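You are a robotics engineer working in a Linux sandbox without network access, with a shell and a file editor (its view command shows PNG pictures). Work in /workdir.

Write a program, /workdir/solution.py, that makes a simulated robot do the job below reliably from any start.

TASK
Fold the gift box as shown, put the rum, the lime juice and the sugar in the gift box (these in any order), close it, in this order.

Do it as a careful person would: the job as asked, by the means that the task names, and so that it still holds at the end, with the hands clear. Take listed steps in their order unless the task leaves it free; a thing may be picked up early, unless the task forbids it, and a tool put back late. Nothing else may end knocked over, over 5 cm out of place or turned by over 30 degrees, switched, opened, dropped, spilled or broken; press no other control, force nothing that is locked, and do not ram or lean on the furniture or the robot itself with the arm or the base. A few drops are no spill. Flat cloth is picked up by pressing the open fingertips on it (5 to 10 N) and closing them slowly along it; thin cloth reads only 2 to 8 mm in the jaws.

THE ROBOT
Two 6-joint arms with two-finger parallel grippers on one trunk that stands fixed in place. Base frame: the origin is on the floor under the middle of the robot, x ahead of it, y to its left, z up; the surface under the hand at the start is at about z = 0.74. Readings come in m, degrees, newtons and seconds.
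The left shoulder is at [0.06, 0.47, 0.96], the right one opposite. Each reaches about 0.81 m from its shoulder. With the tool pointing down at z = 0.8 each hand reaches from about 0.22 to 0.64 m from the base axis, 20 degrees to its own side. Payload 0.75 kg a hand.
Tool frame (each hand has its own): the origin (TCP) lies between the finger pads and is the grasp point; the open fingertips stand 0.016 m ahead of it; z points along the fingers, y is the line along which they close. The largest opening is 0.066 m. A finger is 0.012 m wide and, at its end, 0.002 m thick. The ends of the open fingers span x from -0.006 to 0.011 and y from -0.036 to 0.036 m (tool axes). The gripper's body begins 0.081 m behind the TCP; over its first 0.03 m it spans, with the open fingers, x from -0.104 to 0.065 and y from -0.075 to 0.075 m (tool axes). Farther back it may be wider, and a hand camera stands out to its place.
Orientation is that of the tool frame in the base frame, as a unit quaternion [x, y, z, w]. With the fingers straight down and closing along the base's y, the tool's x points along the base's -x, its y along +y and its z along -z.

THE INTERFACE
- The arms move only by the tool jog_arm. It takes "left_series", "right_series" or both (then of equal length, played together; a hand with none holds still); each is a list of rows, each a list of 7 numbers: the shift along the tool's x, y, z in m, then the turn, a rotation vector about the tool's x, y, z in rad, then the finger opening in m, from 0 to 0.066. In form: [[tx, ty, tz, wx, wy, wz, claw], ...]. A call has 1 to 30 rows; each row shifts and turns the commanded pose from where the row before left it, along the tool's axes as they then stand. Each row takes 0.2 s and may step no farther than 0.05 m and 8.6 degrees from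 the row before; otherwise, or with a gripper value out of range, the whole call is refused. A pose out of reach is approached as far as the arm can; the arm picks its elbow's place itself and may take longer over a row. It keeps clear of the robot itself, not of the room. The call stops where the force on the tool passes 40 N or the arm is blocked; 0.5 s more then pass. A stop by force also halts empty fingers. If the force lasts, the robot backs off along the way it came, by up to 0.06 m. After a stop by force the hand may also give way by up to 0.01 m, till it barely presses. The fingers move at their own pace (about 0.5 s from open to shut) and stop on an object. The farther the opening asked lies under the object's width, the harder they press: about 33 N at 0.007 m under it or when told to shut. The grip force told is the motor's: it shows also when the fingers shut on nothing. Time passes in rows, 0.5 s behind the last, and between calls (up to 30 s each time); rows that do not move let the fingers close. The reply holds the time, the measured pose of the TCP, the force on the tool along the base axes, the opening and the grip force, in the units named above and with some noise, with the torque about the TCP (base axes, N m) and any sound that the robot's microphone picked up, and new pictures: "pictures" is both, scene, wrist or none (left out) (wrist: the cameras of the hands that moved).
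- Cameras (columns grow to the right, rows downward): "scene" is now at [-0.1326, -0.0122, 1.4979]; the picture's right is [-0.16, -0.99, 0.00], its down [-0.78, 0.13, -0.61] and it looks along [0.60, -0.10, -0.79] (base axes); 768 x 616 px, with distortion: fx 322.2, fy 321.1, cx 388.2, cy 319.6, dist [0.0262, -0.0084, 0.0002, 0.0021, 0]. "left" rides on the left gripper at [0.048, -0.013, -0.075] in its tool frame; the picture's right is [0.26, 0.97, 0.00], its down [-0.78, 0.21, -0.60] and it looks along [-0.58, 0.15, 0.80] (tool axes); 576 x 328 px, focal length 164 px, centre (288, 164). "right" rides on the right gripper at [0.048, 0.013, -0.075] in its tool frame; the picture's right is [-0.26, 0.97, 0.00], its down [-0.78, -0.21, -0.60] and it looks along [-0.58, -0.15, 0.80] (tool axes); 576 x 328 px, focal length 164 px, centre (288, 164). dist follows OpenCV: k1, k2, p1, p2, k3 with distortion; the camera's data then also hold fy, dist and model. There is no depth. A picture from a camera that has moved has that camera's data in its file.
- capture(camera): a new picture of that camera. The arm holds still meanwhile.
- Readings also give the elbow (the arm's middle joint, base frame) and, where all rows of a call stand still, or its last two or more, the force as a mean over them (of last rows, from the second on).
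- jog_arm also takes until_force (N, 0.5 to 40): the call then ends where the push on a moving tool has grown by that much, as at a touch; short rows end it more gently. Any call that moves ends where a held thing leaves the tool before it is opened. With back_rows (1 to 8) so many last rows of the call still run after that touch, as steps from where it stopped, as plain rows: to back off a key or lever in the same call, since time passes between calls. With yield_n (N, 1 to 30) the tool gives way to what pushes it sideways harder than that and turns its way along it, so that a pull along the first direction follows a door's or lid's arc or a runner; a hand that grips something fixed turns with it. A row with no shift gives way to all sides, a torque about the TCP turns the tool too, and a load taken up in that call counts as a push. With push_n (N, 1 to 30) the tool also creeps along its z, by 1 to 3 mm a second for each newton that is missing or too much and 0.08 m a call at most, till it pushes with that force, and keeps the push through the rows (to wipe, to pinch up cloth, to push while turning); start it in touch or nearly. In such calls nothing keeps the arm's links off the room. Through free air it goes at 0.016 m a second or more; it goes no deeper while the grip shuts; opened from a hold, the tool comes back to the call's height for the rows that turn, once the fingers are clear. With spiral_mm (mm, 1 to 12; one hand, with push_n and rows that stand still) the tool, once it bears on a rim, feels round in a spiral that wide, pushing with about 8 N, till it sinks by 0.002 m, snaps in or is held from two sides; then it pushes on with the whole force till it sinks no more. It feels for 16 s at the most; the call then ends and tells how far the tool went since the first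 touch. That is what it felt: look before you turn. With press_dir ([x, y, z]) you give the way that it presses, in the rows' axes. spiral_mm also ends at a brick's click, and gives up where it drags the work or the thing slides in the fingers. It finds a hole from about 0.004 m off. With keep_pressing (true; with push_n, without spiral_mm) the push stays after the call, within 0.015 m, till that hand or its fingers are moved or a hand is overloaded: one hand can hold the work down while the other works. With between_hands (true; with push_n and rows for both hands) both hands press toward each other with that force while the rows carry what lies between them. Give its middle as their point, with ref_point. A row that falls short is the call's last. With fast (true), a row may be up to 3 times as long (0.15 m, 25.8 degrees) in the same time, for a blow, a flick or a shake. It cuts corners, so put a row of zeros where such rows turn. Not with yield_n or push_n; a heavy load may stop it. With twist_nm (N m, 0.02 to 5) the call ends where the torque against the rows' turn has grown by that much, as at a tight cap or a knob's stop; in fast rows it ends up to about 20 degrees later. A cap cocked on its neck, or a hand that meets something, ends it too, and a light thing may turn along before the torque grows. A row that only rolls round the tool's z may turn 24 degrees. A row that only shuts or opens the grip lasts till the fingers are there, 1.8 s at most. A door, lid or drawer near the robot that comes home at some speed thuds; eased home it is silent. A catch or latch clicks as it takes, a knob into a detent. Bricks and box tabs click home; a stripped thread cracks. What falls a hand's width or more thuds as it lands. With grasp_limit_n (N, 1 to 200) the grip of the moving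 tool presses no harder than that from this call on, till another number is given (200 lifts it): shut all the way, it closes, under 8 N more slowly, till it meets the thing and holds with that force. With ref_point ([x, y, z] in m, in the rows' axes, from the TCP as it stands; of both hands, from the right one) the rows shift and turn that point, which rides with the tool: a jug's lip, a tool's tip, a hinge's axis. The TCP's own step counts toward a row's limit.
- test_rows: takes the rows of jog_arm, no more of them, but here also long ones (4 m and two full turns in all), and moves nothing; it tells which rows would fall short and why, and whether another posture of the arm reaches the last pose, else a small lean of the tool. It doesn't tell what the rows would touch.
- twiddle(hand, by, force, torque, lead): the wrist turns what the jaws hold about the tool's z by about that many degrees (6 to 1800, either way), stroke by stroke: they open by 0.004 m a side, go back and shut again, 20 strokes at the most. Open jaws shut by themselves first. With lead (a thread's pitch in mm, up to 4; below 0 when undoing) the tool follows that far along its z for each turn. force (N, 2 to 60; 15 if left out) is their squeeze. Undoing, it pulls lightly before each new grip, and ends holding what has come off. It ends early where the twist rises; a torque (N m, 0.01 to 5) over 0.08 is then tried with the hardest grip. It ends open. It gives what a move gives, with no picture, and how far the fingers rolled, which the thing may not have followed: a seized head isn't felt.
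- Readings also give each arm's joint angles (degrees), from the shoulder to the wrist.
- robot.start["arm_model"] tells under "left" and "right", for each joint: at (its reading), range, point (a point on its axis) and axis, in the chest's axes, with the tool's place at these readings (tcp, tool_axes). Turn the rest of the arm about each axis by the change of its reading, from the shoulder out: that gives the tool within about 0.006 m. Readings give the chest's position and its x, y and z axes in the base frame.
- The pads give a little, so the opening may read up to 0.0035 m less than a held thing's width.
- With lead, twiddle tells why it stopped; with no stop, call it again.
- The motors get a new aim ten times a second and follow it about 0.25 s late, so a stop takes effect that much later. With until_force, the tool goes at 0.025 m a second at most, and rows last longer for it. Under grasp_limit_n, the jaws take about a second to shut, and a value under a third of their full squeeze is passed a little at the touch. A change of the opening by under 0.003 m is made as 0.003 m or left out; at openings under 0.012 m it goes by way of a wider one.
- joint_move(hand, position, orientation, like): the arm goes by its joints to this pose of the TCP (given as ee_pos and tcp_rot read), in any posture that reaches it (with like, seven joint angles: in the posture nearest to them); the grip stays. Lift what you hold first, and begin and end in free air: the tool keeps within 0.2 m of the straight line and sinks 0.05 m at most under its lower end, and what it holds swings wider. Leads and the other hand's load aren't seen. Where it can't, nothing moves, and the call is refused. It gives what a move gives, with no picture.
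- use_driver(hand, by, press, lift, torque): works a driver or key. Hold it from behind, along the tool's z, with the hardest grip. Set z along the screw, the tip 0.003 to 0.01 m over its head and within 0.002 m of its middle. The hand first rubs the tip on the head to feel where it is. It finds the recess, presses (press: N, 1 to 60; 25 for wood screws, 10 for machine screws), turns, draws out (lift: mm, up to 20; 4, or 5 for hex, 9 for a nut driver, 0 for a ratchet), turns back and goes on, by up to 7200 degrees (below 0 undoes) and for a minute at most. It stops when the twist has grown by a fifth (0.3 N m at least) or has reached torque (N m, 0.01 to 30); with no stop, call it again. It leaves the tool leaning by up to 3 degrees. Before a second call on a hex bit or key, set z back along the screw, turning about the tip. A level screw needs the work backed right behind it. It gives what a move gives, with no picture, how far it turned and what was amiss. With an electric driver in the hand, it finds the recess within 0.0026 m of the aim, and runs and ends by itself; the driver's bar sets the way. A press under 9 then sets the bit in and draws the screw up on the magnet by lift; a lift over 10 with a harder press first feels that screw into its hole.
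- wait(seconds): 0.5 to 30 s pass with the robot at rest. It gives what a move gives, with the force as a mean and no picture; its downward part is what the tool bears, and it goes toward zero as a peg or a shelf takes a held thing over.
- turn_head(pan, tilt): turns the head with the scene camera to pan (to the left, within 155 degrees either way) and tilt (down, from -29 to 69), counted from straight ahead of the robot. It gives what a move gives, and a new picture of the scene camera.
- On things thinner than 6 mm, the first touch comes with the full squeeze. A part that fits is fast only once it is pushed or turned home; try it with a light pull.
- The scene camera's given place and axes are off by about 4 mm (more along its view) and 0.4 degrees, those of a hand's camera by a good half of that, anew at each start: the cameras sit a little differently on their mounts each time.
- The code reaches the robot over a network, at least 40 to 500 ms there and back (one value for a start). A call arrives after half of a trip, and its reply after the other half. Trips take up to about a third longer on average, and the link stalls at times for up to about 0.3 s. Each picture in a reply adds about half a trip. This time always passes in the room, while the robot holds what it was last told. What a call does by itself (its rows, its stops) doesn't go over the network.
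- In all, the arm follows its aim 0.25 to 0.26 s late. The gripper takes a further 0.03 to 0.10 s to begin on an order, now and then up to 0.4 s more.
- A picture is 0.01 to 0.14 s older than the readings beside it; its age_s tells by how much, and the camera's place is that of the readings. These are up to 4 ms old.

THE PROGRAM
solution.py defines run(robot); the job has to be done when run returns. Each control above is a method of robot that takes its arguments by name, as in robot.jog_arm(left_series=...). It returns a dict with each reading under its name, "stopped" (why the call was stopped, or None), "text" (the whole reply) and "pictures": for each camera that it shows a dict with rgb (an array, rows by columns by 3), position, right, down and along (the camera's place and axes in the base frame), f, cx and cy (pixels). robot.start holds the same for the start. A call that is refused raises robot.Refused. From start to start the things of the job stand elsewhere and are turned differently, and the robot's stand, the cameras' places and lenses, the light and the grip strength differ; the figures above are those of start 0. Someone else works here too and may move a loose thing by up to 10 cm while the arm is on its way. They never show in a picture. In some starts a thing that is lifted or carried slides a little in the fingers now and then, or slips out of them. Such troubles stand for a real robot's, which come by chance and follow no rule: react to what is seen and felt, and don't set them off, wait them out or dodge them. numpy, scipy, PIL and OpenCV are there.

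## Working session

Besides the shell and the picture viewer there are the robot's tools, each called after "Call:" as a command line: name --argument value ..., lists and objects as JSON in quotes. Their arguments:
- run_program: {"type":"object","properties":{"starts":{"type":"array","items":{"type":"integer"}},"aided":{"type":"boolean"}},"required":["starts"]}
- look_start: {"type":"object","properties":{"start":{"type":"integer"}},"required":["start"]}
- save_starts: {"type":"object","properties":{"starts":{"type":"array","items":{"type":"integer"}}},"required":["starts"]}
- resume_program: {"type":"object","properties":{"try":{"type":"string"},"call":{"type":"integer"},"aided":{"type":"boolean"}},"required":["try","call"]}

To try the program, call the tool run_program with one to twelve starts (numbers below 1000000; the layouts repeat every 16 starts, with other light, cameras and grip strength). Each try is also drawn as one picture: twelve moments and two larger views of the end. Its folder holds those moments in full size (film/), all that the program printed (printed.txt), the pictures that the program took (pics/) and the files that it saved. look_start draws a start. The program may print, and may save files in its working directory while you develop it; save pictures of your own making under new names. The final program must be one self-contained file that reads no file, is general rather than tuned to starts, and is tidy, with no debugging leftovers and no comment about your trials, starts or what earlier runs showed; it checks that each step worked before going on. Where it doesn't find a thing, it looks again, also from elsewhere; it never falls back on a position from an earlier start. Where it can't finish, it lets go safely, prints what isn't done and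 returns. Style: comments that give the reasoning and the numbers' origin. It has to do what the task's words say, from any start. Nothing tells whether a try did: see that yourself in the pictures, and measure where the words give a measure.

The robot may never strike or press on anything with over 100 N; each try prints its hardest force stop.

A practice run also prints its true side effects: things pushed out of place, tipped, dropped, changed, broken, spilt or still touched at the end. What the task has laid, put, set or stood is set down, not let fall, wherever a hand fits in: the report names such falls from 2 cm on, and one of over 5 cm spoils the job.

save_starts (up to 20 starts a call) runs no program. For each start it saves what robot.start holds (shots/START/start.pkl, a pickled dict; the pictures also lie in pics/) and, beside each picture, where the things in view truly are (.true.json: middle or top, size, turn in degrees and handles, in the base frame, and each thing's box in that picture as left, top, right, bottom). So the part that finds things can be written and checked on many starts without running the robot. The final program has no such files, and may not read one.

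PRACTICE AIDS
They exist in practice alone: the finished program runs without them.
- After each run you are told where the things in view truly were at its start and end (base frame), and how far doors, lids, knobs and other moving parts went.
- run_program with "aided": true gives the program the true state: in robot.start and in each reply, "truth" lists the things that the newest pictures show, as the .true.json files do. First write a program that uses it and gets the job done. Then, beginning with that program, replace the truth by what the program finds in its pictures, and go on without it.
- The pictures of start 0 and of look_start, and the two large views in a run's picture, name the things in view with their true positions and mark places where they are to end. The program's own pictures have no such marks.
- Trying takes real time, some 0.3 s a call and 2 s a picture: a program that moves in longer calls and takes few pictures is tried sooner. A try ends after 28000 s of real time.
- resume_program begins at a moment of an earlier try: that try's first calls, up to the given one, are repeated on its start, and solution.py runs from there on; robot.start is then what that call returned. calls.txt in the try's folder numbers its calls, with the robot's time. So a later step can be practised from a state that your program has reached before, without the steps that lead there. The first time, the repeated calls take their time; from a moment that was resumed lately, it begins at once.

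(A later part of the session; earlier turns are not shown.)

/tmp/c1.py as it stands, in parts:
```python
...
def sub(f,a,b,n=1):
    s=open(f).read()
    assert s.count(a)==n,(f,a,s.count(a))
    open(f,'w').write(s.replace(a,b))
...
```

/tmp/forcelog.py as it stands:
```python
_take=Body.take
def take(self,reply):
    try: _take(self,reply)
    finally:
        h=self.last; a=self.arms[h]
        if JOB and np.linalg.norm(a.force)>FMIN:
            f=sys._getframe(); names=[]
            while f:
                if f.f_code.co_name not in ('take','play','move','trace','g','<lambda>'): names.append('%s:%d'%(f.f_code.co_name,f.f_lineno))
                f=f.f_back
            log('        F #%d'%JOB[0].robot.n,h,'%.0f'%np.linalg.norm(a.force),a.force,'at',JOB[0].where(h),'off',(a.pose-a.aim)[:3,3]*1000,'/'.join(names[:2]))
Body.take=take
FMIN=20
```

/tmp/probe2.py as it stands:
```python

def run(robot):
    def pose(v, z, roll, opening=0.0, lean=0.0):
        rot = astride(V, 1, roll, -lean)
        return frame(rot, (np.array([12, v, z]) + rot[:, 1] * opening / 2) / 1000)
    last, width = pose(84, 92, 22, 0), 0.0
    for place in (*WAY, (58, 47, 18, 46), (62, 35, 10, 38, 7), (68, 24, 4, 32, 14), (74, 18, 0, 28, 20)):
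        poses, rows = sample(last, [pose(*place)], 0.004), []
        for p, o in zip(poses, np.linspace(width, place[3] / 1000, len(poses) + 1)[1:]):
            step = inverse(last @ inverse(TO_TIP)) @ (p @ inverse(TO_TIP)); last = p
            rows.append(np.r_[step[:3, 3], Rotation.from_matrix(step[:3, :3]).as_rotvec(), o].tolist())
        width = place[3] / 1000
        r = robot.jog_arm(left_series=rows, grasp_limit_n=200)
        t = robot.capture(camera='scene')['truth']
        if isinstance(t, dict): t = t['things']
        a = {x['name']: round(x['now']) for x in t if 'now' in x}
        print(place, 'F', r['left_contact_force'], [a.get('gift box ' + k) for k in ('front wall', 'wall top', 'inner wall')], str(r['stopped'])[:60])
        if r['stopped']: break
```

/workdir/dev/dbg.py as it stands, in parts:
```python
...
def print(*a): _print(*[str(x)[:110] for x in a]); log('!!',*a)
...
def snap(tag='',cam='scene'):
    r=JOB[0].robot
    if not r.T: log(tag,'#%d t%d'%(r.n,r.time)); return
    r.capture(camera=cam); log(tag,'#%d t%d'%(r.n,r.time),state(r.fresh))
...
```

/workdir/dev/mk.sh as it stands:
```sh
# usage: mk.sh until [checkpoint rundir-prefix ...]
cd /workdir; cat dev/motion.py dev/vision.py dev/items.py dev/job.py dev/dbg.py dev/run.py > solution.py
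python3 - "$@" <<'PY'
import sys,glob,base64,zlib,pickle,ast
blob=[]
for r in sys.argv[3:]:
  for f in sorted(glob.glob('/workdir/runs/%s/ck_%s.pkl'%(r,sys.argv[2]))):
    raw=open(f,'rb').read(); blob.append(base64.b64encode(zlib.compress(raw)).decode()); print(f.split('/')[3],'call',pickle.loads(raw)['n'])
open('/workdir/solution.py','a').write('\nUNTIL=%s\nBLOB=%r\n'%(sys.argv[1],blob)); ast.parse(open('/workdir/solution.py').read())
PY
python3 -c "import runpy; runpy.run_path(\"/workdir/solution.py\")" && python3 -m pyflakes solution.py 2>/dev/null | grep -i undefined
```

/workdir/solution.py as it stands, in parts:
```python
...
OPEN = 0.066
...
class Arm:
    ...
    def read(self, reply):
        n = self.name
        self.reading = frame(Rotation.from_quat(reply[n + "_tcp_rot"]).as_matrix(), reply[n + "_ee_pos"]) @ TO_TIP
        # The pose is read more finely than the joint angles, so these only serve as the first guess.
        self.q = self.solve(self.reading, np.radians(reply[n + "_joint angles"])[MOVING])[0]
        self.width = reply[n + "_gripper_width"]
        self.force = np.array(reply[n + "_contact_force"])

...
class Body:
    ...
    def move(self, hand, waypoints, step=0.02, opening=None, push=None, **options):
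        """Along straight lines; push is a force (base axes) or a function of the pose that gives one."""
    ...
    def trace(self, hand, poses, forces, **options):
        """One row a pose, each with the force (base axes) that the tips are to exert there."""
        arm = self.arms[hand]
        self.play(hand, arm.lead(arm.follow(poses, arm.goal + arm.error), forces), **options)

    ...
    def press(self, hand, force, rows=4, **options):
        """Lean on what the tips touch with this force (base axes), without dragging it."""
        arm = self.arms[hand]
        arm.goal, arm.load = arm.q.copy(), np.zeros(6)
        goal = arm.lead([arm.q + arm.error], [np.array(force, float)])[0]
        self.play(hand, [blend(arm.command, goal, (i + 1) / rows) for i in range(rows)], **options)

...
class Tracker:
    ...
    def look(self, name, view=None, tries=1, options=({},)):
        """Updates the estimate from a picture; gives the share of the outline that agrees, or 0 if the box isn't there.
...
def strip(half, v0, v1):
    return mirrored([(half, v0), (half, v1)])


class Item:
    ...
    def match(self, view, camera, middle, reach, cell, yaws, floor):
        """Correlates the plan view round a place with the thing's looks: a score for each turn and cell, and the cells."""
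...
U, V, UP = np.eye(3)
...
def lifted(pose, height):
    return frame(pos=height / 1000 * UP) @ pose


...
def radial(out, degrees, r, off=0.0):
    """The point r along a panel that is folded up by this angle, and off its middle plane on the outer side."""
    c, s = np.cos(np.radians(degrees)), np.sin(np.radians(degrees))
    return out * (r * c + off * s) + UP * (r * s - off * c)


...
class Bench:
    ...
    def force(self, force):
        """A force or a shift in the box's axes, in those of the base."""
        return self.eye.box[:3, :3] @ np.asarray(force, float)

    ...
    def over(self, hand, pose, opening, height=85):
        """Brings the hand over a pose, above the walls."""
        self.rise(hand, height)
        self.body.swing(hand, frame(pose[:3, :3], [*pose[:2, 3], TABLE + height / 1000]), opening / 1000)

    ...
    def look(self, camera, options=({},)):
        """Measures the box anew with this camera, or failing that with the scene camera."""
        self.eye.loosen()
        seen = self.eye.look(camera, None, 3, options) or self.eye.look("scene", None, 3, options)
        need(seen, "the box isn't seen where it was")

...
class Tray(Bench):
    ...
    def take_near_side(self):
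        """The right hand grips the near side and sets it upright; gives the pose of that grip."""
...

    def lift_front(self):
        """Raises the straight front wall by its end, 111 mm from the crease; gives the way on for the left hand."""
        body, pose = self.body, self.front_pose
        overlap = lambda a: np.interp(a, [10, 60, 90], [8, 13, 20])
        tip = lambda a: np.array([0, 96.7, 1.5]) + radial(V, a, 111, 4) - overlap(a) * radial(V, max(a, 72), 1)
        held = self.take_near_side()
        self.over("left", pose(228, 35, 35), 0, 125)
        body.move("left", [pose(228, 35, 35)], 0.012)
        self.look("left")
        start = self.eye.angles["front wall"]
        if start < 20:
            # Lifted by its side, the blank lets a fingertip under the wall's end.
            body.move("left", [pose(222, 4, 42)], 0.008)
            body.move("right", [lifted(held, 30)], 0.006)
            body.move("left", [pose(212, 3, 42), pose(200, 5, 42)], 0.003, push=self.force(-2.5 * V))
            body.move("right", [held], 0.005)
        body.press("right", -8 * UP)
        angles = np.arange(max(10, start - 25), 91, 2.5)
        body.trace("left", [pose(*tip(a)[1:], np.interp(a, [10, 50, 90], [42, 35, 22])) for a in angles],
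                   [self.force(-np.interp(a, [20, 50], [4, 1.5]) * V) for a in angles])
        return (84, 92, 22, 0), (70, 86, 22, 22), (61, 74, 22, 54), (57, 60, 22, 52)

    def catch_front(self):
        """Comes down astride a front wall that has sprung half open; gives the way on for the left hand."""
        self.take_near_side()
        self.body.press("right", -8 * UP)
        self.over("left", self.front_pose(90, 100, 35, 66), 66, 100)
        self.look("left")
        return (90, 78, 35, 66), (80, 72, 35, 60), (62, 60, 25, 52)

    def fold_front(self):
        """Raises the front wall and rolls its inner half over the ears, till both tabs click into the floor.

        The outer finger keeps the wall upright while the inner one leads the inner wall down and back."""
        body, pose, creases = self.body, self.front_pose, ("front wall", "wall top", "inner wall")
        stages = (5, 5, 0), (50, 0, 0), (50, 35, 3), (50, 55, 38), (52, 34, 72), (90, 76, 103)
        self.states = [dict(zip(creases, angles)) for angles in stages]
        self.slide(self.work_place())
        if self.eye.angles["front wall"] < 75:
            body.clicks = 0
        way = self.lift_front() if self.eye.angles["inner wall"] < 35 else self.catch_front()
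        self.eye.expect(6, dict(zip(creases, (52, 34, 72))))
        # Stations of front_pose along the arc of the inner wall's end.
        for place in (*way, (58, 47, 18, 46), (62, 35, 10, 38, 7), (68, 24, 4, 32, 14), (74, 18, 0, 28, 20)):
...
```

Call:
run_program --starts '[347,321,337,350,356]' --aided true

```text
start 347: the program ran to its end; ended at 923 s after 518 calls; force stops 0; side effects: none; picture: runs/134_start347/film.png
truly, at the start (base frame, m): gift box middle [0.338, 0.08, 0.741], turned 161.0 degrees; rum middle [0.363, 0.434, 0.751], turned -108.0 degrees; gift box inside top [0.337, 0.078, 0.743], turned 161.0 degrees; lime juice middle [0.547, -0.469, 0.75], turned -152.0 degrees; sugar middle [0.403, -0.423, 0.751], turned -164.0 degrees; gift box left lid wing middle [0.36, -0.187, 0.741], turned to 0.0 degrees (shut 90.0, open 0.0); gift box left back ear middle [0.409, -0.074, 0.741], turned to 0.0 degrees (shut 90.0, open 0.0); gift box lid flap middle [0.223, -0.255, 0.741], turned to 0.0 degrees (shut 90.0, open 0.0); gift box lid middle [0.259, -0.148, 0.741], turned to 0.0 degrees (shut 90.0, open 0.0); gift box right side middle [0.226, 0.118, 0.741], turned to 0.0 degrees (shut 90.0, open 0.0); gift box right back ear middle [0.186, 0.002, 0.741], turned to 0.0 degrees (shut 90.0, open 0.0); gift box back wall middle [0.298, -0.037, 0.741], turned to -0.0 degrees (shut 90.0, open 0.0); gift box right front ear middle [0.266, 0.234, 0.741], turned to -0.0 degrees (shut 90.0, open 0.0); gift box front wall middle [0.378, 0.197, 0.741], turned to -0.0 degrees (shut 90.0, open 0.0); gift box wall top middle [0.387, 0.225, 0.741], turned to -0.0 degrees (shut 90.0, open 0.0); gift box left side middle [0.449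, 0.042, 0.741], turned to 0.0 degrees (shut 90.0, open 0.0)
truly, at the end (base frame, m): gift box middle [0.362, 0.066, 0.741], turned 177.0 degrees; rum middle [0.365, 0.422, 0.751], turned -109.0 degrees; gift box inside top [0.361, 0.065, 0.743], turned 177.0 degrees; lime juice middle [0.547, -0.469, 0.75], turned -152.0 degrees; sugar middle [0.384, -0.478, 0.751], turned -162.0 degrees; gift box lid flap middle [0.344, -0.288, 0.742], turned to 0.3 degrees (shut 90.0, open 0.0); gift box inner wall middle [0.367, 0.182, 0.813], turned to 1.3 degrees (shut 90.0, open 0.0); gift box wall top middle [0.368, 0.195, 0.786], turned to 62.5 degrees (shut 90.0, open 0.0); gift box front wall middle [0.367, 0.18, 0.762], turned to 51.3 degrees (shut 90.0, open 0.0); gift box right front ear middle [0.304, 0.164, 0.768], turned to 87.8 degrees (shut 90.0, open 0.0); gift box left front ear middle [0.429, 0.158, 0.769], turned to 86.4 degrees (shut 90.0, open 0.0); gift box lid middle [0.349, -0.174, 0.741], turned to -0.0 degrees (shut 90.0, open 0.0); gift box right lid wing middle [0.242, -0.173, 0.742], turned to 0.3 degrees (shut 90.0, open 0.0); gift box left lid wing middle [0.457, -0.183, 0.742], turned to 0.2 degrees (shut 90.0, open 0.0); gift box right side middle [0.27, 0.071, 0.768], turned to 90.6 degrees (shut 90.0, open 0.0); gift box left side middle [0.453, 0.062, 0.768], turned to 88.9 degrees (shut 90.0, open 0.0)
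truly, parts that move: gift box left lid wing turns from 90 (shut) to 0 (open) degrees: 0 at the start, 0 to 0.4 on the way, 0.2 at the end; gift box left back ear turns from 90 (shut) to 0 (open) degrees: 0 at the start, -77.5 to 143.1 on the way, 73.7 at the end; gift box lid flap turns from 90 (shut) to 0 (open) degrees: 0 at the start, 0 to 0.6 on the way, 0.3 at the end; gift box lid turns from 90 (shut) to 0 (open) degrees: 0 at the start, -0.8 to 0.1 on the way, -0 at the end; gift box right side turns from 90 (shut) to 0 (open) degrees: 0 at the start, 0 to 161.7 on the way, 90.6 at the end; gift box right back ear turns from 90 (shut) to 0 (open) degrees: 0 at the start, -78.9 to 144.2 on the way, 76.3 at the end; gift box back wall turns from 90 (shut) to 0 (open) degrees: -0 at the start, -1.6 to 1.1 on the way, 0 at the end; gift box right front ear turns from 90 (shut) to 0 (open) degrees: -0 at the start, -78.8 to 165.6 on the way, 87.8 at the end
fold the front wall: forced
fold the front wall: forced
fold the front wall: the front wall has buckled
fold the front wall: the front wall has buckled
fold the front wall: the front wall has buckled
GAVE UP 7 fold the front wall

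start 321: the program ran to its end; ended at 1038 s after 579 calls; force stops 1, the hardest at 40 N; side effects: none; picture: runs/134_start321/film.png
truly, at the start (base frame, m): gift box middle [0.311, 0.087, 0.741], turned -170.0 degrees; rum middle [0.401, 0.343, 0.751], turned 69.0 degrees; gift box inside top [0.311, 0.085, 0.743], turned -170.0 degrees; lime juice middle [0.532, -0.341, 0.75], turned 23.0 degrees; sugar middle [0.294, -0.395, 0.751], turned 91.0 degrees; gift box lid middle [0.355, -0.15, 0.741], turned to 0.0 degrees (shut 90.0, open 0.0); gift box right lid wing middle [0.249, -0.173, 0.741], turned to 0.0 degrees (shut 90.0, open 0.0); gift box back wall middle [0.333, -0.034, 0.741], turned to -0.0 degrees (shut 90.0, open 0.0); gift box left lid wing middle [0.462, -0.134, 0.741], turned to 0.0 degrees (shut 90.0, open 0.0); gift box lid flap middle [0.375, -0.262, 0.741], turned to 0.0 degrees (shut 90.0, open 0.0); gift box right back ear middle [0.217, -0.055, 0.741], turned to 0.0 degrees (shut 90.0, open 0.0); gift box left side middle [0.427, 0.109, 0.741], turned to 0.0 degrees (shut 90.0, open 0.0); gift box front wall middle [0.289, 0.208, 0.741], turned to -0.0 degrees (shut 90.0, open 0.0); gift box wall top middle [0.283, 0.238, 0.741], turned to -0.0 degrees (shut 90.0, open 0.0); gift box left front ear middle [0.405, 0.229, 0.741], turned to -0.0 degrees (shut 90.0, open 0.0); gift box left back ear middle [0.449, -0.012, 0.741], turned to 0.0 degrees (shut 90.0, open 0.0)
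truly, at the end (base frame, m): gift box middle [0.363, 0.065, 0.741], turned 178.0 degrees; rum middle [0.414, 0.458, 0.751], turned 68.0 degrees; gift box inside top [0.363, 0.063, 0.743], turned 178.0 degrees; lime juice middle [0.526, -0.483, 0.75], turned 23.0 degrees; sugar middle [0.314, -0.461, 0.751], turned 89.0 degrees; gift box lid flap middle [0.351, -0.29, 0.742], turned to 0.0 degrees (shut 90.0, open 0.0); gift box inner wall middle [0.367, 0.183, 0.814], turned to 1.5 degrees (shut 90.0, open 0.0); gift box wall top middle [0.368, 0.193, 0.786], turned to 56.6 degrees (shut 90.0, open 0.0); gift box front wall middle [0.367, 0.178, 0.762], turned to 51.6 degrees (shut 90.0, open 0.0); gift box right front ear middle [0.304, 0.161, 0.768], turned to 87.4 degrees (shut 90.0, open 0.0); gift box lid middle [0.355, -0.176, 0.741], turned to -0.0 degrees (shut 90.0, open 0.0); gift box right lid wing middle [0.247, -0.176, 0.742], turned to 0.1 degrees (shut 90.0, open 0.0); gift box left front ear middle [0.428, 0.157, 0.768], turned to 87.6 degrees (shut 90.0, open 0.0); gift box left lid wing middle [0.462, -0.184, 0.742], turned to 0.2 degrees (shut 90.0, open 0.0); gift box right side middle [0.272, 0.068, 0.768], turned to 90.1 degrees (shut 90.0, open 0.0); gift box back wall middle [0.359, -0.058, 0.741], turned to -0.0 degrees (shut 90.0, open 0.0)
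truly, parts that move: gift box lid turns from 90 (shut) to 0 (open) degrees: 0 at the start, -0.5 to 0.1 on the way, -0 at the end; gift box right lid wing turns from 90 (shut) to 0 (open) degrees: 0 at the start, 0 to 0.2 on the way, 0.1 at the end; gift box back wall turns from 90 (shut) to 0 (open) degrees: -0 at the start, -0.8 to 0.5 on the way, -0 at the end; gift box left lid wing turns from 90 (shut) to 0 (open) degrees: 0 at the start, 0 to 0.3 on the way, 0.2 at the end; gift box lid flap turns from 90 (shut) to 0 (open) degrees: 0 at the start, 0 to 0.1 on the way, 0 at the end; gift box right back ear turns from 90 (shut) to 0 (open) degrees: 0 at the start, -78.9 to 144.4 on the way, 75 at the end; gift box left side turns from 90 (shut) to 0 (open) degrees: 0 at the start, -0.1 to 160.7 on the way, 90.3 at the end; gift box front wall turns from 90 (shut) to 0 (open) degrees: -0 at the start, -0.1 to 90.5 on the way, 51.6 at the end
fold the front wall: forced
fold the front wall: forced
fold the front wall: the front wall has buckled
fold the front wall: the front wall has buckled
fold the front wall: stopped in row 4 (left hand): the force on the tool passed its limit at 40 N (the reading
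GAVE UP 7 fold the front wall

start 337: the program ran to its end; ended at 1077 s after 538 calls; force stops 0; side effects: none; picture: runs/134_start337/film.png
truly, at the start (base frame, m): gift box middle [0.311, 0.087, 0.741], turned -170.0 degrees; rum middle [0.401, 0.343, 0.751], turned 69.0 degrees; gift box inside top [0.311, 0.085, 0.743], turned -170.0 degrees; lime juice middle [0.532, -0.341, 0.75], turned 23.0 degrees; sugar middle [0.294, -0.395, 0.751], turned 91.0 degrees; gift box left side middle [0.427, 0.109, 0.741], turned to 0.0 degrees (shut 90.0, open 0.0); gift box left front ear middle [0.405, 0.229, 0.741], turned to -0.0 degrees (shut 90.0, open 0.0); gift box front wall middle [0.289, 0.208, 0.741], turned to -0.0 degrees (shut 90.0, open 0.0); gift box wall top middle [0.283, 0.238, 0.741], turned to -0.0 degrees (shut 90.0, open 0.0); gift box left back ear middle [0.449, -0.012, 0.741], turned to 0.0 degrees (shut 90.0, open 0.0); gift box inner wall middle [0.278, 0.267, 0.741], turned to -0.0 degrees (shut 90.0, open 0.0); gift box back wall middle [0.333, -0.034, 0.741], turned to -0.0 degrees (shut 90.0, open 0.0); gift box right side middle [0.195, 0.066, 0.741], turned to 0.0 degrees (shut 90.0, open 0.0); gift box lid middle [0.355, -0.15, 0.741], turned to 0.0 degrees (shut 90.0, open 0.0); gift box right lid wing middle [0.249, -0.173, 0.741], turned to 0.0 degrees (shut 90.0, open 0.0); gift box right back ear middle [0.217, -0.055, 0.741], turned to 0.0 degrees (shut 90.0, open 0.0)
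truly, at the end (base frame, m): gift box middle [0.36, 0.063, 0.742], turned 179.0 degrees; rum middle [0.409, 0.457, 0.751], turned 68.0 degrees; gift box inside top [0.36, 0.061, 0.743], turned 179.0 degrees; lime juice middle [0.529, -0.482, 0.75], turned 22.0 degrees; sugar middle [0.317, -0.461, 0.751], turned 89.0 degrees; gift box wall top middle [0.361, 0.156, 0.795], turned to 80.6 degrees (shut 90.0, open 0.0); gift box inner wall middle [0.361, 0.152, 0.77], turned to 98.6 degrees (shut 90.0, open 0.0); gift box front wall middle [0.362, 0.16, 0.768], turned to 89.5 degrees (shut 90.0, open 0.0); gift box left side middle [0.451, 0.062, 0.768], turned to 91.4 degrees (shut 90.0, open 0.0); gift box right side middle [0.269, 0.064, 0.768], turned to 89.5 degrees (shut 90.0, open 0.0); gift box left back ear middle [0.421, -0.038, 0.767], turned to 77.2 degrees (shut 90.0, open 0.0); gift box right back ear middle [0.296, -0.036, 0.768], turned to 77.7 degrees (shut 90.0, open 0.0); gift box back wall middle [0.359, -0.06, 0.742], turned to -0.0 degrees (shut 90.0, open 0.0); gift box lid flap middle [0.355, -0.292, 0.742], turned to 0.2 degrees (shut 90.0, open 0.0); leaflet middle [0.673, -0.043, 0.873], turned -101.0 degrees; gift box lid middle [0.357, -0.178, 0.741], turned to 0.0 degrees (shut 90.0, open 0.0)
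truly, parts that move: gift box left side turns from 90 (shut) to 0 (open) degrees: 0 at the start, 0 to 160.9 on the way, 91.4 at the end; gift box left front ear turns from 90 (shut) to 0 (open) degrees: -0 at the start, -77.8 to 165.2 on the way, 89.4 at the end; gift box front wall turns from 90 (shut) to 0 (open) degrees: -0 at the start, -0.1 to 90.5 on the way, 89.5 at the end; gift box wall top turns from 90 (shut) to 0 (open) degrees: -0 at the start, -0 to 97.4 on the way, 80.6 at the end; gift box left back ear turns from 90 (shut) to 0 (open) degrees: 0 at the start, -77.8 to 146.8 on the way, 77.2 at the end; gift box inner wall turns from 90 (shut) to 0 (open) degrees: -0 at the start, -0.1 to 110.3 on the way, 98.6 at the end; gift box back wall turns from 90 (shut) to 0 (open) degrees: -0 at the start, -1.8 to 0.9 on the way, -0 at the end; gift box right side turns from 90 (shut) to 0 (open) degrees: 0 at the start, 0 to 161.3 on the way, 89.5 at the end
fold the front wall: forced
fold the front wall: forced

start 350: the program ran to its end; ended at 1256 s after 627 calls; force stops 0; side effects: none; picture: runs/134_start350/film.png
truly, at the start (base frame, m): gift box middle [0.34, 0.096, 0.741], turned -155.0 degrees; rum middle [0.305, 0.399, 0.751], turned -36.0 degrees; gift box inside top [0.34, 0.094, 0.743], turned -155.0 degrees; lime juice middle [0.56, -0.338, 0.75], turned 31.0 degrees; sugar middle [0.361, -0.371, 0.751], turned 12.0 degrees; gift box right lid wing middle [0.348, -0.172, 0.741], turned to 0.0 degrees (shut 90.0, open 0.0); gift box right back ear middle [0.286, -0.065, 0.741], turned to 0.0 degrees (shut 90.0, open 0.0); gift box lid middle [0.443, -0.122, 0.741], turned to 0.0 degrees (shut 90.0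, open 0.0); gift box back wall middle [0.393, -0.015, 0.741], turned to -0.0 degrees (shut 90.0, open 0.0); gift box lid flap middle [0.492, -0.224, 0.741], turned to 0.0 degrees (shut 90.0, open 0.0); gift box right side middle [0.233, 0.045, 0.741], turned to 0.0 degrees (shut 90.0, open 0.0); gift box front wall middle [0.287, 0.207, 0.741], turned to -0.0 degrees (shut 90.0, open 0.0); gift box right front ear middle [0.18, 0.156, 0.741], turned to -0.0 degrees (shut 90.0, open 0.0); gift box wall top middle [0.274, 0.234, 0.741], turned to -0.0 degrees (shut 90.0, open 0.0); gift box left lid wing middle [0.542, -0.079, 0.741], turned to 0.0 degrees (shut 90.0, open 0.0); gift box inner wall middle [0.261, 0.261, 0.741], turned to 0.0 degrees (shut 90.0, open 0.0)
truly, at the end (base frame, m): gift box middle [0.36, 0.068, 0.741], turned -178.0 degrees; rum middle [0.318, 0.479, 0.751], turned -37.0 degrees; gift box inside top [0.36, 0.066, 0.743], turned -178.0 degrees; lime juice middle [0.539, -0.477, 0.75], turned 33.0 degrees; sugar middle [0.354, -0.474, 0.751], turned 14.0 degrees; gift box wall top middle [0.357, 0.162, 0.795], turned to 79.5 degrees (shut 90.0, open 0.0); gift box inner wall middle [0.357, 0.158, 0.77], turned to 99.6 degrees (shut 90.0, open 0.0); gift box front wall middle [0.357, 0.165, 0.768], turned to 89.6 degrees (shut 90.0, open 0.0); gift box left side middle [0.451, 0.071, 0.768], turned to 90.1 degrees (shut 90.0, open 0.0); gift box right side middle [0.268, 0.065, 0.768], turned to 88.8 degrees (shut 90.0, open 0.0); gift box left back ear middle [0.426, -0.029, 0.768], turned to 77.9 degrees (shut 90.0, open 0.0); gift box right back ear middle [0.3, -0.034, 0.769], turned to 75.9 degrees (shut 90.0, open 0.0); gift box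 back wall middle [0.364, -0.055, 0.741], turned to 0.0 degrees (shut 90.0, open 0.0); gift box lid flap middle [0.372, -0.286, 0.742], turned to 0.2 degrees (shut 90.0, open 0.0); leaflet middle [0.699, 0.108, 0.873], turned -97.0 degrees; gift box lid middle [0.368, -0.173, 0.741], turned to -0.0 degrees (shut 90.0, open 0.0)
truly, parts that move: gift box right lid wing turns from 90 (shut) to 0 (open) degrees: 0 at the start, 0 to 1.1 on the way, 1 at the end; gift box right back ear turns from 90 (shut) to 0 (open) degrees: 0 at the start, -78.8 to 145.6 on the way, 75.9 at the end; gift box lid turns from 90 (shut) to 0 (open) degrees: 0 at the start, -0.5 to 0.1 on the way, -0 at the end; gift box back wall turns from 90 (shut) to 0 (open) degrees: -0 at the start, -0.9 to 0.5 on the way, 0 at the end; gift box lid flap turns from 90 (shut) to 0 (open) degrees: 0 at the start, 0 to 0.3 on the way, 0.2 at the end; gift box right side turns from 90 (shut) to 0 (open) degrees: 0 at the start, 0 to 161.3 on the way, 88.8 at the end; gift box front wall turns from 90 (shut) to 0 (open) degrees: -0 at the start, -0.1 to 90.5 on the way, 89.6 at the end; gift box right front ear turns from 90 (shut) to 0 (open) degrees: -0 at the start, -78.9 to 160.6 on the way, 89.8 at the end
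fold the front wall: forced
fold the front wall: forced
fold the front wall: the inner wall isn't between the fingers

start 356: the program ran to its end; ended at 1002 s after 527 calls; force stops 0; side effects: none; picture: runs/134_start356/film.png
truly, at the start (base frame, m): gift box middle [0.354, 0.116, 0.741], turned -160.0 degrees; rum middle [0.667, 0.346, 0.751], turned 132.0 degrees; gift box inside top [0.354, 0.115, 0.743], turned -160.0 degrees; lime juice middle [0.549, -0.358, 0.75], turned 116.0 degrees; sugar middle [0.424, -0.319, 0.751], turned -66.0 degrees; gift box right lid wing middle [0.336, -0.151, 0.741], turned to 0.0 degrees (shut 90.0, open 0.0); gift box lid flap middle [0.474, -0.217, 0.741], turned to 0.0 degrees (shut 90.0, open 0.0); gift box lid middle [0.436, -0.111, 0.741], turned to 0.0 degrees (shut 90.0, open 0.0); gift box right back ear middle [0.284, -0.039, 0.741], turned to 0.0 degrees (shut 90.0, open 0.0); gift box right side middle [0.242, 0.076, 0.741], turned to 0.0 degrees (shut 90.0, open 0.0); gift box right front ear middle [0.201, 0.191, 0.741], turned to -0.0 degrees (shut 90.0, open 0.0); gift box back wall middle [0.396, 0.0, 0.741], turned to -0.0 degrees (shut 90.0, open 0.0); gift box left lid wing middle [0.538, -0.077, 0.741], turned to 0.0 degrees (shut 90.0, open 0.0); gift box front wall middle [0.312, 0.232, 0.741], turned to -0.0 degrees (shut 90.0, open 0.0); gift box wall top middle [0.301, 0.26, 0.741], turned to -0.0 degrees (shut 90.0, open 0.0); gift box inner wall middle [0.291, 0.288, 0.741], turned to 0.0 degrees (shut 90.0, open 0.0)
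truly, at the end (base frame, m): gift box middle [0.372, 0.059, 0.741], turned 177.0 degrees; rum middle [0.667, 0.346, 0.751], turned 132.0 degrees; gift box inside top [0.372, 0.057, 0.743], turned 177.0 degrees; lime juice middle [0.535, -0.541, 0.75], turned 114.0 degrees; sugar middle [0.412, -0.464, 0.751], turned -66.0 degrees; gift box lid flap middle [0.351, -0.295, 0.742], turned to 0.2 degrees (shut 90.0, open 0.0); gift box inner wall middle [0.379, 0.176, 0.814], turned to 1.4 degrees (shut 90.0, open 0.0); gift box wall top middle [0.38, 0.187, 0.786], turned to 59.0 degrees (shut 90.0, open 0.0); gift box front wall middle [0.379, 0.172, 0.762], turned to 51.4 degrees (shut 90.0, open 0.0); gift box right front ear middle [0.316, 0.157, 0.768], turned to 87.2 degrees (shut 90.0, open 0.0); gift box lid middle [0.358, -0.182, 0.742], turned to -0.0 degrees (shut 90.0, open 0.0); gift box left front ear middle [0.439, 0.149, 0.767], turned to 89.1 degrees (shut 90.0, open 0.0); gift box right lid wing middle [0.25, -0.179, 0.742], turned to 0.2 degrees (shut 90.0, open 0.0); gift box left lid wing middle [0.465, -0.192, 0.742], turned to 0.2 degrees (shut 90.0, open 0.0); gift box right side middle [0.281, 0.064, 0.768], turned to 89.9 degrees (shut 90.0, open 0.0); gift box left side middle [0.463, 0.054, 0.768], turned to 91.7 degrees (shut 90.0, open 0.0)
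truly, parts that move: gift box right lid wing turns from 90 (shut) to 0 (open) degrees: 0 at the start, 0 to 0.3 on the way, 0.2 at the end; gift box lid flap turns from 90 (shut) to 0 (open) degrees: 0 at the start, 0 to 0.3 on the way, 0.2 at the end; gift box lid turns from 90 (shut) to 0 (open) degrees: 0 at the start, -0.5 to 0.1 on the way, -0 at the end; gift box right back ear turns from 90 (shut) to 0 (open) degrees: 0 at the start, -78.9 to 143 on the way, 74.7 at the end; gift box right side turns from 90 (shut) to 0 (open) degrees: 0 at the start, 0 to 161.7 on the way, 89.9 at the end; gift box right front ear turns from 90 (shut) to 0 (open) degrees: -0 at the start, -78.9 to 163 on the way, 87.2 at the end; gift box back wall turns from 90 (shut) to 0 (open) degrees: -0 at the start, -0.9 to 0.8 on the way, 0 at the end; gift box left lid wing turns from 90 (shut) to 0 (open) degrees: 0 at the start, 0 to 0.2 on the way, 0.2 at the end
fold the front wall: forced
fold the front wall: forced
fold the front wall: the front wall has buckled
fold the front wall: the front wall has buckled
fold the front wall: the front wall has buckled
GAVE UP 7 fold the front wall
```

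```bash
cd /workdir && cp dev/final_v127.py solution.py; cat > /tmp/fw.py <<'E'
import glob,re,sys
for f in sorted(glob.glob('/workdir/runs/%s/log.txt'%sys.argv[1])):
    print('##',f.split('/')[3]); on=False; S={'FW':0,'WT':0,'IW':0}; out=''
    for l in open(f):
        for k,v in re.findall(r'\b(FW|WT|IW)(-?\d+)',l.split('est/true')[0]): S[k]=int(v)
        if l.startswith('== 7'): on=True
        if not on: continue
        s='%d/%d/%d'%(S['FW'],S['WT'],S['IW'])
        if 'look' in l and ' left ' in l: out+=' look %s [%s]'%(s,' '.join(re.findall(r'(?:FW|WT|IW) \S+',l.split('est/true')[1])))
        elif re.match(r'\s+(way|lifted|shut|low)',l): out+=' '+s
        elif l.startswith('!!') or l.startswith('   end'): print(out,'|',l.strip()[:70]); out=''
        elif 'SOUND' in l: out+=' click' 
        elif ' F #' in l: out+=' F%s'%l.split()[3]
E
python3 /tmp/fw.py '134_*'
```

```text
## 134_start321
 look 0/0/0 [] 83/7/6 90/9/6 90/30/13 90/50/13 | !! fold the front wall: forced
 look 50/26/1 [] 87/30/1 87/32/1 90/43/6 88/59/11 88/78/11 | !! fold the front wall: forced
 look 51/40/1 [] 81/45/1 81/45/1 81/57/4 79/72/7 F35 90/62/5 | !! fold the front wall: the front wall has buckled
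 F29 F28 look 51/40/1 [] F20 79/46/1 79/46/1 83/55/4 80/71/7 F33 90/62/5 | !! fold the front wall: the front wall has buckled
 F30 look 51/40/1 [] F21 78/46/1 80/46/1 83/56/4 64/89/4 | !! fold the front wall: stopped in row 4 (left hand): the force on the
 | end #579 t1037 FW52 WT57 nFE87
 | !! GAVE UP 7 fold the front wall
## 134_start337
 F23 look 0/0/0 [] F21 80/7/6 90/7/6 90/25/13 90/47/13 | !! fold the front wall: forced
 look 51/25/1 [WT 30/25] F24 85/29/1 85/29/1 90/37/5 90/52/10 90/74/10 | !! fold the front wall: forced
 look 51/41/1 [] 78/45/1 78/45/1 82/55/4 80/70/7 80/86/9 86/91/13 88/95/29 88/97/48 88/97/51 88/97/64 88/94/66 88/91/71 90/70/110 90/79/102 F22 F22 click F25 | end #538 t1076 WT81 IW99 box(360 63 742 y-1 t0)
## 134_start347
 look 0/0/0 [] 82/7/6 90/7/6 90/28/13 90/50/13 | !! fold the front wall: forced
 look 50/25/1 [WT 31/25] 88/30/1 88/30/1 90/43/6 87/59/11 87/77/11 | !! fold the front wall: forced
 look 51/40/1 [] 80/46/1 80/46/1 82/57/4 67/83/4 F31 79/98/4 | !! fold the front wall: the front wall has buckled
 F32 look 51/55/2 [WT 48/55 IW 10/2] 72/63/2 69/63/2 63/77/2 40/105/7 F36 45/110/5 | !! fold the front wall: the front wall has buckled
 F30 F21 look 42/64/2 [IW 39/2] 42/64/2 45/64/2 F35 64/64/2 | !! fold the front wall: the front wall has buckled
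 F28 | end #518 t922 FW51 WT62 fFE86 box(362 66 741 y-3 t0)
 | !! GAVE UP 7 fold the front wall
## 134_start350
 F22 look 0/0/0 [] F22 77/12/7 87/12/7 90/24/13 90/44/13 | !! fold the front wall: forced
 F21 look 49/23/1 [WT 29/23] 84/27/1 86/27/1 90/35/5 90/52/10 88/75/10 | !! fold the front wall: forced
 look 51/41/1 [] F21 75/44/1 75/46/1 81/53/3 78/70/7 83/80/7 86/91/13 90/98/25 90/98/43 90/98/52 90/95/66 90/72/102 90/70/110 F21 90/68/112 90/70/110 F21 90/68/112 | !! fold the front wall: the inner wall isn't between the fingers
 F23 look 52/56/63 [WT 45/55 IW 75/63] 52/56/63 52/56/63 68/56/63 77/56/63 83/62/68 87/66/81 87/72/87 90/72/107 90/67/113 90/77/104 click | end #627 t1255
## 134_start356
 look 0/0/0 [] 79/11/6 89/11/6 89/27/13 89/48/13 | !! fold the front wall: forced
 look 50/25/1 [] 84/31/1 84/31/3 90/38/5 90/53/10 88/77/10 | !! fold the front wall: forced
 look 51/42/1 [] 78/46/1 78/46/1 81/57/4 77/73/7 F26 90/62/7 | !! fold the front wall: the front wall has buckled
 F27 look 51/42/1 [] 76/47/1 76/47/1 80/58/4 58/84/6 F33 66/102/4 | !! fold the front wall: the front wall has buckled
 F30 look 46/59/2 [IW 38/2] 46/59/2 46/59/2 67/59/2 | !! fold the front wall: the front wall has buckled
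 | end #527 t1001 FW51 box(372 59 741 y-3 t0)
 | !! GAVE UP 7 fold the front wall
```

```bash
cd /workdir && sed '/^def run(robot)/,$d' dev/final_v127.py > solution.py; cat /tmp/probe2.py >> solution.py; echo "WAY=(72,86,33,66),(67,81,42,66),(61,73,40,52),(57,60,28,50)" >> solution.py
```

```text
(no output)
```

Call:
resume_program --try "127_start347" --call 324 --aided true

```text
start 347: the program ran to its end; ended at 694 s after 16 calls; force stops 0; side effects: kit box inner is still touched; kit box right side is still touched; picture: runs/135_start347/film.png
truly, at the start (base frame, m): gift box middle [0.338, 0.08, 0.741], turned 161.0 degrees; rum middle [0.363, 0.434, 0.751], turned -108.0 degrees; gift box inside top [0.337, 0.078, 0.743], turned 161.0 degrees; lime juice middle [0.547, -0.469, 0.75], turned -152.0 degrees; sugar middle [0.403, -0.423, 0.751], turned -164.0 degrees; gift box left lid wing middle [0.36, -0.187, 0.741], turned to 0.0 degrees (shut 90.0, open 0.0); gift box left back ear middle [0.409, -0.074, 0.741], turned to 0.0 degrees (shut 90.0, open 0.0); gift box lid flap middle [0.223, -0.255, 0.741], turned to 0.0 degrees (shut 90.0, open 0.0); gift box lid middle [0.259, -0.148, 0.741], turned to 0.0 degrees (shut 90.0, open 0.0); gift box right side middle [0.226, 0.118, 0.741], turned to 0.0 degrees (shut 90.0, open 0.0); gift box right back ear middle [0.186, 0.002, 0.741], turned to 0.0 degrees (shut 90.0, open 0.0); gift box back wall middle [0.298, -0.037, 0.741], turned to -0.0 degrees (shut 90.0, open 0.0); gift box right front ear middle [0.266, 0.234, 0.741], turned to -0.0 degrees (shut 90.0, open 0.0); gift box front wall middle [0.378, 0.197, 0.741], turned to -0.0 degrees (shut 90.0, open 0.0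); gift box wall top middle [0.387, 0.225, 0.741], turned to -0.0 degrees (shut 90.0, open 0.0); gift box left side middle [0.449, 0.042, 0.741], turned to 0.0 degrees (shut 90.0, open 0.0)
truly, at the end (base frame, m): gift box middle [0.363, 0.074, 0.741], turned -179.0 degrees; rum middle [0.367, 0.416, 0.751], turned -108.0 degrees; gift box inside top [0.363, 0.072, 0.743], turned -179.0 degrees; lime juice middle [0.547, -0.469, 0.75], turned -152.0 degrees; gift box inner wall middle [0.361, 0.156, 0.773], turned to 96.3 degrees (shut 90.0, open 0.0); gift box front wall middle [0.36, 0.171, 0.768], turned to 88.3 degrees (shut 90.0, open 0.0); gift box right side middle [0.272, 0.072, 0.768], turned to 90.9 degrees (shut 90.0, open 0.0); gift box wall top middle [0.361, 0.169, 0.796], turned to 63.6 degrees (shut 90.0, open 0.0); gift box right back ear middle [0.302, -0.028, 0.768], turned to 74.4 degrees (shut 90.0, open 0.0); gift box left side middle [0.454, 0.076, 0.768], turned to 90.5 degrees (shut 90.0, open 0.0); gift box back wall middle [0.365, -0.049, 0.741], turned to 0.0 degrees (shut 90.0, open 0.0); gift box left back ear middle [0.428, -0.025, 0.768], turned to 74.8 degrees (shut 90.0, open 0.0); gift box right lid wing middle [0.26, -0.173, 0.742], turned to 0.2 degrees (shut 90.0, open 0.0); gift box lid middle [0.368, -0.167, 0.741], turned to -0.0 degrees (shut 90.0, open 0.0); gift box left lid wing middle [0.476, -0.168, 0.742], turned to 0.2 degrees (shut 90.0, open 0.0); gift box lid flap middle [0.37, -0.281, 0.742], turned to 0.3 degrees (shut 90.0, open 0.0)
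truly, parts that move: gift box left lid wing turns from 90 (shut) to 0 (open) degrees: 0 at the start, 0 to 0.2 on the way, 0.2 at the end; gift box left back ear turns from 90 (shut) to 0 (open) degrees: 0 at the start, 0 to 74.9 on the way, 74.8 at the end; gift box lid flap turns from 90 (shut) to 0 (open) degrees: 0 at the start, 0 to 0.3 on the way, 0.3 at the end; gift box lid turns from 90 (shut) to 0 (open) degrees: 0 at the start, -0.1 to 0 on the way, -0 at the end; gift box right side turns from 90 (shut) to 0 (open) degrees: 0 at the start, 0 to 92.1 on the way, 90.9 at the end; gift box right back ear turns from 90 (shut) to 0 (open) degrees: 0 at the start, 0 to 74.4 on the way, 74.4 at the end; gift box back wall turns from 90 (shut) to 0 (open) degrees: -0 at the start, -0 to 0.1 on the way, 0 at the end; gift box right front ear turns from 90 (shut) to 0 (open) degrees: -0 at the start, -0 to 88.7 on the way, 88.7 at the end
(72, 86, 33, 66) F [-0.3, -0.3, 5.7] [70, 60, 14] None
(67, 81, 42, 66) F [0.0, -0.4, 4.3] [69, 68, 14] None
(61, 73, 40, 52) F [-3.8, 6.2, 6.6] [68, 78, 15] None
(57, 60, 28, 50) F [-2.9, 6.5, 8.3] [72, 92, 16] None
(58, 47, 18, 46) F [-4.1, 2.6, 9.2] [79, 77, 37] None
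(62, 35, 10, 38, 7) F [-5.2, 8.7, 17.5] [84, 36, 89] None
(68, 24, 4, 32, 14) F [-5.5, 8.2, 22.8] [89, 17, 114] None
(74, 18, 0, 28, 20) F [3.1, -3.1, -0.5] [88, 64, 96] stopped in row 2 (left hand): the held thing left the tool;
```

Call:
resume_program --try "127_start347" --call 352 --aided true

```text
start 347: the program ran to its end; ended at 746 s after 14 calls; force stops 1, the hardest at 40 N; side effects: kit box roll is still touched; kit box right side is still touched; picture: runs/136_start347/film.png
truly, at the start (base frame, m): gift box middle [0.338, 0.08, 0.741], turned 161.0 degrees; rum middle [0.363, 0.434, 0.751], turned -108.0 degrees; gift box inside top [0.337, 0.078, 0.743], turned 161.0 degrees; lime juice middle [0.547, -0.469, 0.75], turned -152.0 degrees; sugar middle [0.403, -0.423, 0.751], turned -164.0 degrees; gift box left lid wing middle [0.36, -0.187, 0.741], turned to 0.0 degrees (shut 90.0, open 0.0); gift box left back ear middle [0.409, -0.074, 0.741], turned to 0.0 degrees (shut 90.0, open 0.0); gift box lid flap middle [0.223, -0.255, 0.741], turned to 0.0 degrees (shut 90.0, open 0.0); gift box lid middle [0.259, -0.148, 0.741], turned to 0.0 degrees (shut 90.0, open 0.0); gift box right side middle [0.226, 0.118, 0.741], turned to 0.0 degrees (shut 90.0, open 0.0); gift box right back ear middle [0.186, 0.002, 0.741], turned to 0.0 degrees (shut 90.0, open 0.0); gift box back wall middle [0.298, -0.037, 0.741], turned to -0.0 degrees (shut 90.0, open 0.0); gift box right front ear middle [0.266, 0.234, 0.741], turned to -0.0 degrees (shut 90.0, open 0.0); gift box front wall middle [0.378, 0.197, 0.741], turned to -0.0 degrees (shut 90.0, open 0.0); gift box wall top middle [0.387, 0.225, 0.741], turned to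 -0.0 degrees (shut 90.0, open 0.0); gift box left side middle [0.449, 0.042, 0.741], turned to 0.0 degrees (shut 90.0, open 0.0)
truly, at the end (base frame, m): gift box middle [0.364, 0.072, 0.741], turned -180.0 degrees; rum middle [0.367, 0.416, 0.751], turned -108.0 degrees; gift box inside top [0.364, 0.07, 0.743], turned -180.0 degrees; lime juice middle [0.547, -0.469, 0.75], turned -152.0 degrees; sugar middle [0.414, -0.476, 0.751], turned -159.0 degrees; gift box right side middle [0.272, 0.072, 0.768], turned to 90.0 degrees (shut 90.0, open 0.0); gift box inner wall middle [0.364, 0.135, 0.794], turned to 5.2 degrees (shut 90.0, open 0.0); gift box wall top middle [0.364, 0.165, 0.795], turned to 85.5 degrees (shut 90.0, open 0.0); gift box front wall middle [0.364, 0.168, 0.768], turned to 90.5 degrees (shut 90.0, open 0.0); gift box right back ear middle [0.301, -0.029, 0.768], turned to 74.4 degrees (shut 90.0, open 0.0); gift box left side middle [0.455, 0.072, 0.768], turned to 90.0 degrees (shut 90.0, open 0.0); gift box back wall middle [0.364, -0.051, 0.742], turned to 0.0 degrees (shut 90.0, open 0.0); gift box left back ear middle [0.427, -0.029, 0.768], turned to 74.8 degrees (shut 90.0, open 0.0); gift box right lid wing middle [0.256, -0.173, 0.742], turned to 0.2 degrees (shut 90.0, open 0.0); gift box lid middle [0.364, -0.169, 0.742], turned to -0.0 degrees (shut 90.0, open 0.0); gift box left lid wing middle [0.472, -0.173, 0.742], turned to 0.2 degrees (shut 90.0, open 0.0)
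truly, parts that move: gift box left lid wing turns from 90 (shut) to 0 (open) degrees: 0 at the start, 0 to 0.2 on the way, 0.2 at the end; gift box left back ear turns from 90 (shut) to 0 (open) degrees: 0 at the start, 0 to 74.8 on the way, 74.8 at the end; gift box lid flap turns from 90 (shut) to 0 (open) degrees: 0 at the start, 0 to 0 on the way, 0 at the end; gift box lid turns from 90 (shut) to 0 (open) degrees: 0 at the start, -0.1 to 0 on the way, -0 at the end; gift box right side turns from 90 (shut) to 0 (open) degrees: 0 at the start, 0 to 90 on the way, 90 at the end; gift box right back ear turns from 90 (shut) to 0 (open) degrees: 0 at the start, 0 to 74.4 on the way, 74.4 at the end; gift box back wall turns from 90 (shut) to 0 (open) degrees: -0 at the start, -0 to 0.1 on the way, 0 at the end; gift box right front ear turns from 90 (shut) to 0 (open) degrees: -0 at the start, -0 to 89 on the way, 88.6 at the end
(72, 86, 33, 66) F [0.6, 3.0, 7.8] [59, 42, 5] None
(67, 81, 42, 66) F [-10.3, 5.1, 27.0] [76, 74, 5] None
(61, 73, 40, 52) F [-8.7, 5.7, 22.9] [88, 72, 5] None
(57, 60, 28, 50) F [-3.9, 1.5, 27.8] [90, 93, 5] None
(58, 47, 18, 46) F [-8.2, 6.9, 25.7] [90, 94, 5] None
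(62, 35, 10, 38, 7) F [-8.8, 13.0, 31.9] [90, 95, 5] None
(68, 24, 4, 32, 14) F [4.3, -2.3, 7.6] [90, 86, 5] stopped in row 3 (left hand): the force on the tool passed i
```

```bash
cd /workdir && cp dev/final_v127.py solution.py
```

```text
(no output)
```

```bash
cd /workdir && python3 - <<'E'
exec(open('/tmp/c1.py').read())
s=open(J).read()
a=s.index('    def lift_front(self):'); b=s.index('    def catch_front(self):')
new='''    def lift_front(self):
        """Raises the front wall by its end, 111 mm from the crease; gives the way on for the left hand."""
        body, pose, crease = self.body, self.front_pose, np.array([0, 96.7, 1.5])
        held = self.take_near_side()
        self.over("left", pose(228, 35, 35), 0, 125)
        body.move("left", [pose(228, 35, 35)], 0.012)
        self.look("left")
        start, bend = self.eye.angles["front wall"], self.eye.angles["wall top"] + self.eye.angles["inner wall"]
        angles = np.arange(max(10, start - 25), 91, 2.5)
        if start < 20:
            # Lifted by its side, the blank lets a fingertip under the wall's end.
            body.move("left", [pose(222, 4, 42)], 0.008)
            body.move("right", [lifted(held, 30)], 0.006)
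            body.move("left", [pose(212, 3, 42), pose(200, 5, 42)], 0.003, push=self.force(-2.5 * V))
            body.move("right", [held], 0.005)
            overlap = lambda a: np.interp(a, [10, 60, 90], [8, 13, 20])
            tip = lambda a: crease + radial(V, a, 111, 4) - overlap(a) * radial(V, max(a, 72), 1)
            poses = [pose(*tip(a)[1:], np.interp(a, [10, 50, 90], [42, 35, 22])) for a in angles]
            way = (84, 92, 22, 0), (72, 86, 33, 66)
        else:
            # A wall that has sprung back is bent and would buckle before the fingertip slid on it. So that meets it
            # where it is to stay, 40 mm beyond the ridge, and the outer finger comes along below the ridge.
            tip = lambda a: crease + radial(V, a, 53) + radial(V, a + bend, 40, 4)
            poses, way = [pose(*tip(a)[1:], 40, 66) for a in angles if tip(a)[1] > 70], ()
            body.move("left", [lifted(poses[0], 10)], 0.012, opening=OPEN)
        body.press("right", -8 * UP)
        body.trace("left", poses, [self.force(-np.interp(a, [20, 50], [4, 1.5]) * V) for a in angles])
        snap("      lifted")
        return (*way, (67, 81, 42, 66), (61, 73, 40, 52), (57, 60, 28, 50))

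'''
open(J,'w').write(s[:a]+new+s[b:])
sub(J,'(50, 35, 3), (50, 55, 38)','(50, 35, 3), (50, 60, 3), (50, 55, 38)')
E
cat > /tmp/mkf.sh <<'E'
cd /workdir; sh dev/mk.sh 7 7 '134_*'; cat /tmp/forcelog.py >> solution.py; echo "FORCE=$1" >> solution.py; python3 -c "import runpy; runpy.run_path('/workdir/solution.py')"
E
sh /tmp/mkf.sh "{0:60,1:47}"
```

```text
134_start321 call 371
134_start337 call 377
134_start347 call 314
134_start350 call 379
134_start356 call 339
```

Call:
resume_program --try "134_start321" --call 371 --aided true

```text
start 321: the program ran to its end; ended at 969 s after 165 calls; force stops 0; side effects: none; picture: runs/137_start321/film.png
truly, at the start (base frame, m): gift box middle [0.311, 0.087, 0.741], turned -170.0 degrees; rum middle [0.401, 0.343, 0.751], turned 69.0 degrees; gift box inside top [0.311, 0.085, 0.743], turned -170.0 degrees; lime juice middle [0.532, -0.341, 0.75], turned 23.0 degrees; sugar middle [0.294, -0.395, 0.751], turned 91.0 degrees; gift box lid middle [0.355, -0.15, 0.741], turned to 0.0 degrees (shut 90.0, open 0.0); gift box right lid wing middle [0.249, -0.173, 0.741], turned to 0.0 degrees (shut 90.0, open 0.0); gift box back wall middle [0.333, -0.034, 0.741], turned to -0.0 degrees (shut 90.0, open 0.0); gift box left lid wing middle [0.462, -0.134, 0.741], turned to 0.0 degrees (shut 90.0, open 0.0); gift box lid flap middle [0.375, -0.262, 0.741], turned to 0.0 degrees (shut 90.0, open 0.0); gift box right back ear middle [0.217, -0.055, 0.741], turned to 0.0 degrees (shut 90.0, open 0.0); gift box left side middle [0.427, 0.109, 0.741], turned to 0.0 degrees (shut 90.0, open 0.0); gift box front wall middle [0.289, 0.208, 0.741], turned to -0.0 degrees (shut 90.0, open 0.0); gift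 box wall top middle [0.283, 0.238, 0.741], turned to -0.0 degrees (shut 90.0, open 0.0); gift box left front ear middle [0.405, 0.229, 0.741], turned to -0.0 degrees (shut 90.0, open 0.0); gift box left back ear middle [0.449, -0.012, 0.741], turned to 0.0 degrees (shut 90.0, open 0.0)
truly, at the end (base frame, m): gift box middle [0.354, 0.063, 0.741], turned 178.0 degrees; rum middle [0.414, 0.458, 0.751], turned 68.0 degrees; gift box inside top [0.354, 0.061, 0.743], turned 178.0 degrees; lime juice middle [0.526, -0.483, 0.75], turned 23.0 degrees; sugar middle [0.314, -0.461, 0.751], turned 89.0 degrees; gift box wall top middle [0.358, 0.156, 0.795], turned to 80.6 degrees (shut 90.0, open 0.0); gift box inner wall middle [0.358, 0.152, 0.769], turned to 98.5 degrees (shut 90.0, open 0.0); gift box front wall middle [0.358, 0.159, 0.768], turned to 89.5 degrees (shut 90.0, open 0.0); gift box left side middle [0.445, 0.059, 0.768], turned to 90.6 degrees (shut 90.0, open 0.0); gift box right side middle [0.264, 0.066, 0.768], turned to 91.4 degrees (shut 90.0, open 0.0); gift box left back ear middle [0.413, -0.04, 0.768], turned to 76.5 degrees (shut 90.0, open 0.0); gift box right back ear middle [0.288, -0.035, 0.767], turned to 74.9 degrees (shut 90.0, open 0.0); gift box back wall middle [0.349, -0.06, 0.742], turned to 0.0 degrees (shut 90.0, open 0.0); gift box lid flap middle [0.34, -0.292, 0.742], turned to 0.0 degrees (shut 90.0, open 0.0); leaflet middle [0.673, -0.043, 0.873], turned -101.0 degrees; gift box lid middle [0.345, -0.178, 0.742], turned to -0.0 degrees (shut 90.0, open 0.0)
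truly, parts that move: gift box lid turns from 90 (shut) to 0 (open) degrees: 0 at the start, -0.5 to 0.1 on the way, -0 at the end; gift box right lid wing turns from 90 (shut) to 0 (open) degrees: 0 at the start, 0 to 0.4 on the way, 0.4 at the end; gift box back wall turns from 90 (shut) to 0 (open) degrees: -0 at the start, -1 to 0.5 on the way, 0 at the end; gift box left lid wing turns from 90 (shut) to 0 (open) degrees: 0 at the start, 0 to 0.3 on the way, 0.2 at the end; gift box lid flap turns from 90 (shut) to 0 (open) degrees: 0 at the start, 0 to 0.1 on the way, 0 at the end; gift box right back ear turns from 90 (shut) to 0 (open) degrees: 0 at the start, -78.9 to 144.4 on the way, 74.9 at the end; gift box left side turns from 90 (shut) to 0 (open) degrees: 0 at the start, -0.1 to 160.7 on the way, 90.6 at the end; gift box front wall turns from 90 (shut) to 0 (open) degrees: -0 at the start, -0.1 to 90.5 on the way, 89.5 at the end
fold the front wall: forced
fold the front wall: forced
```

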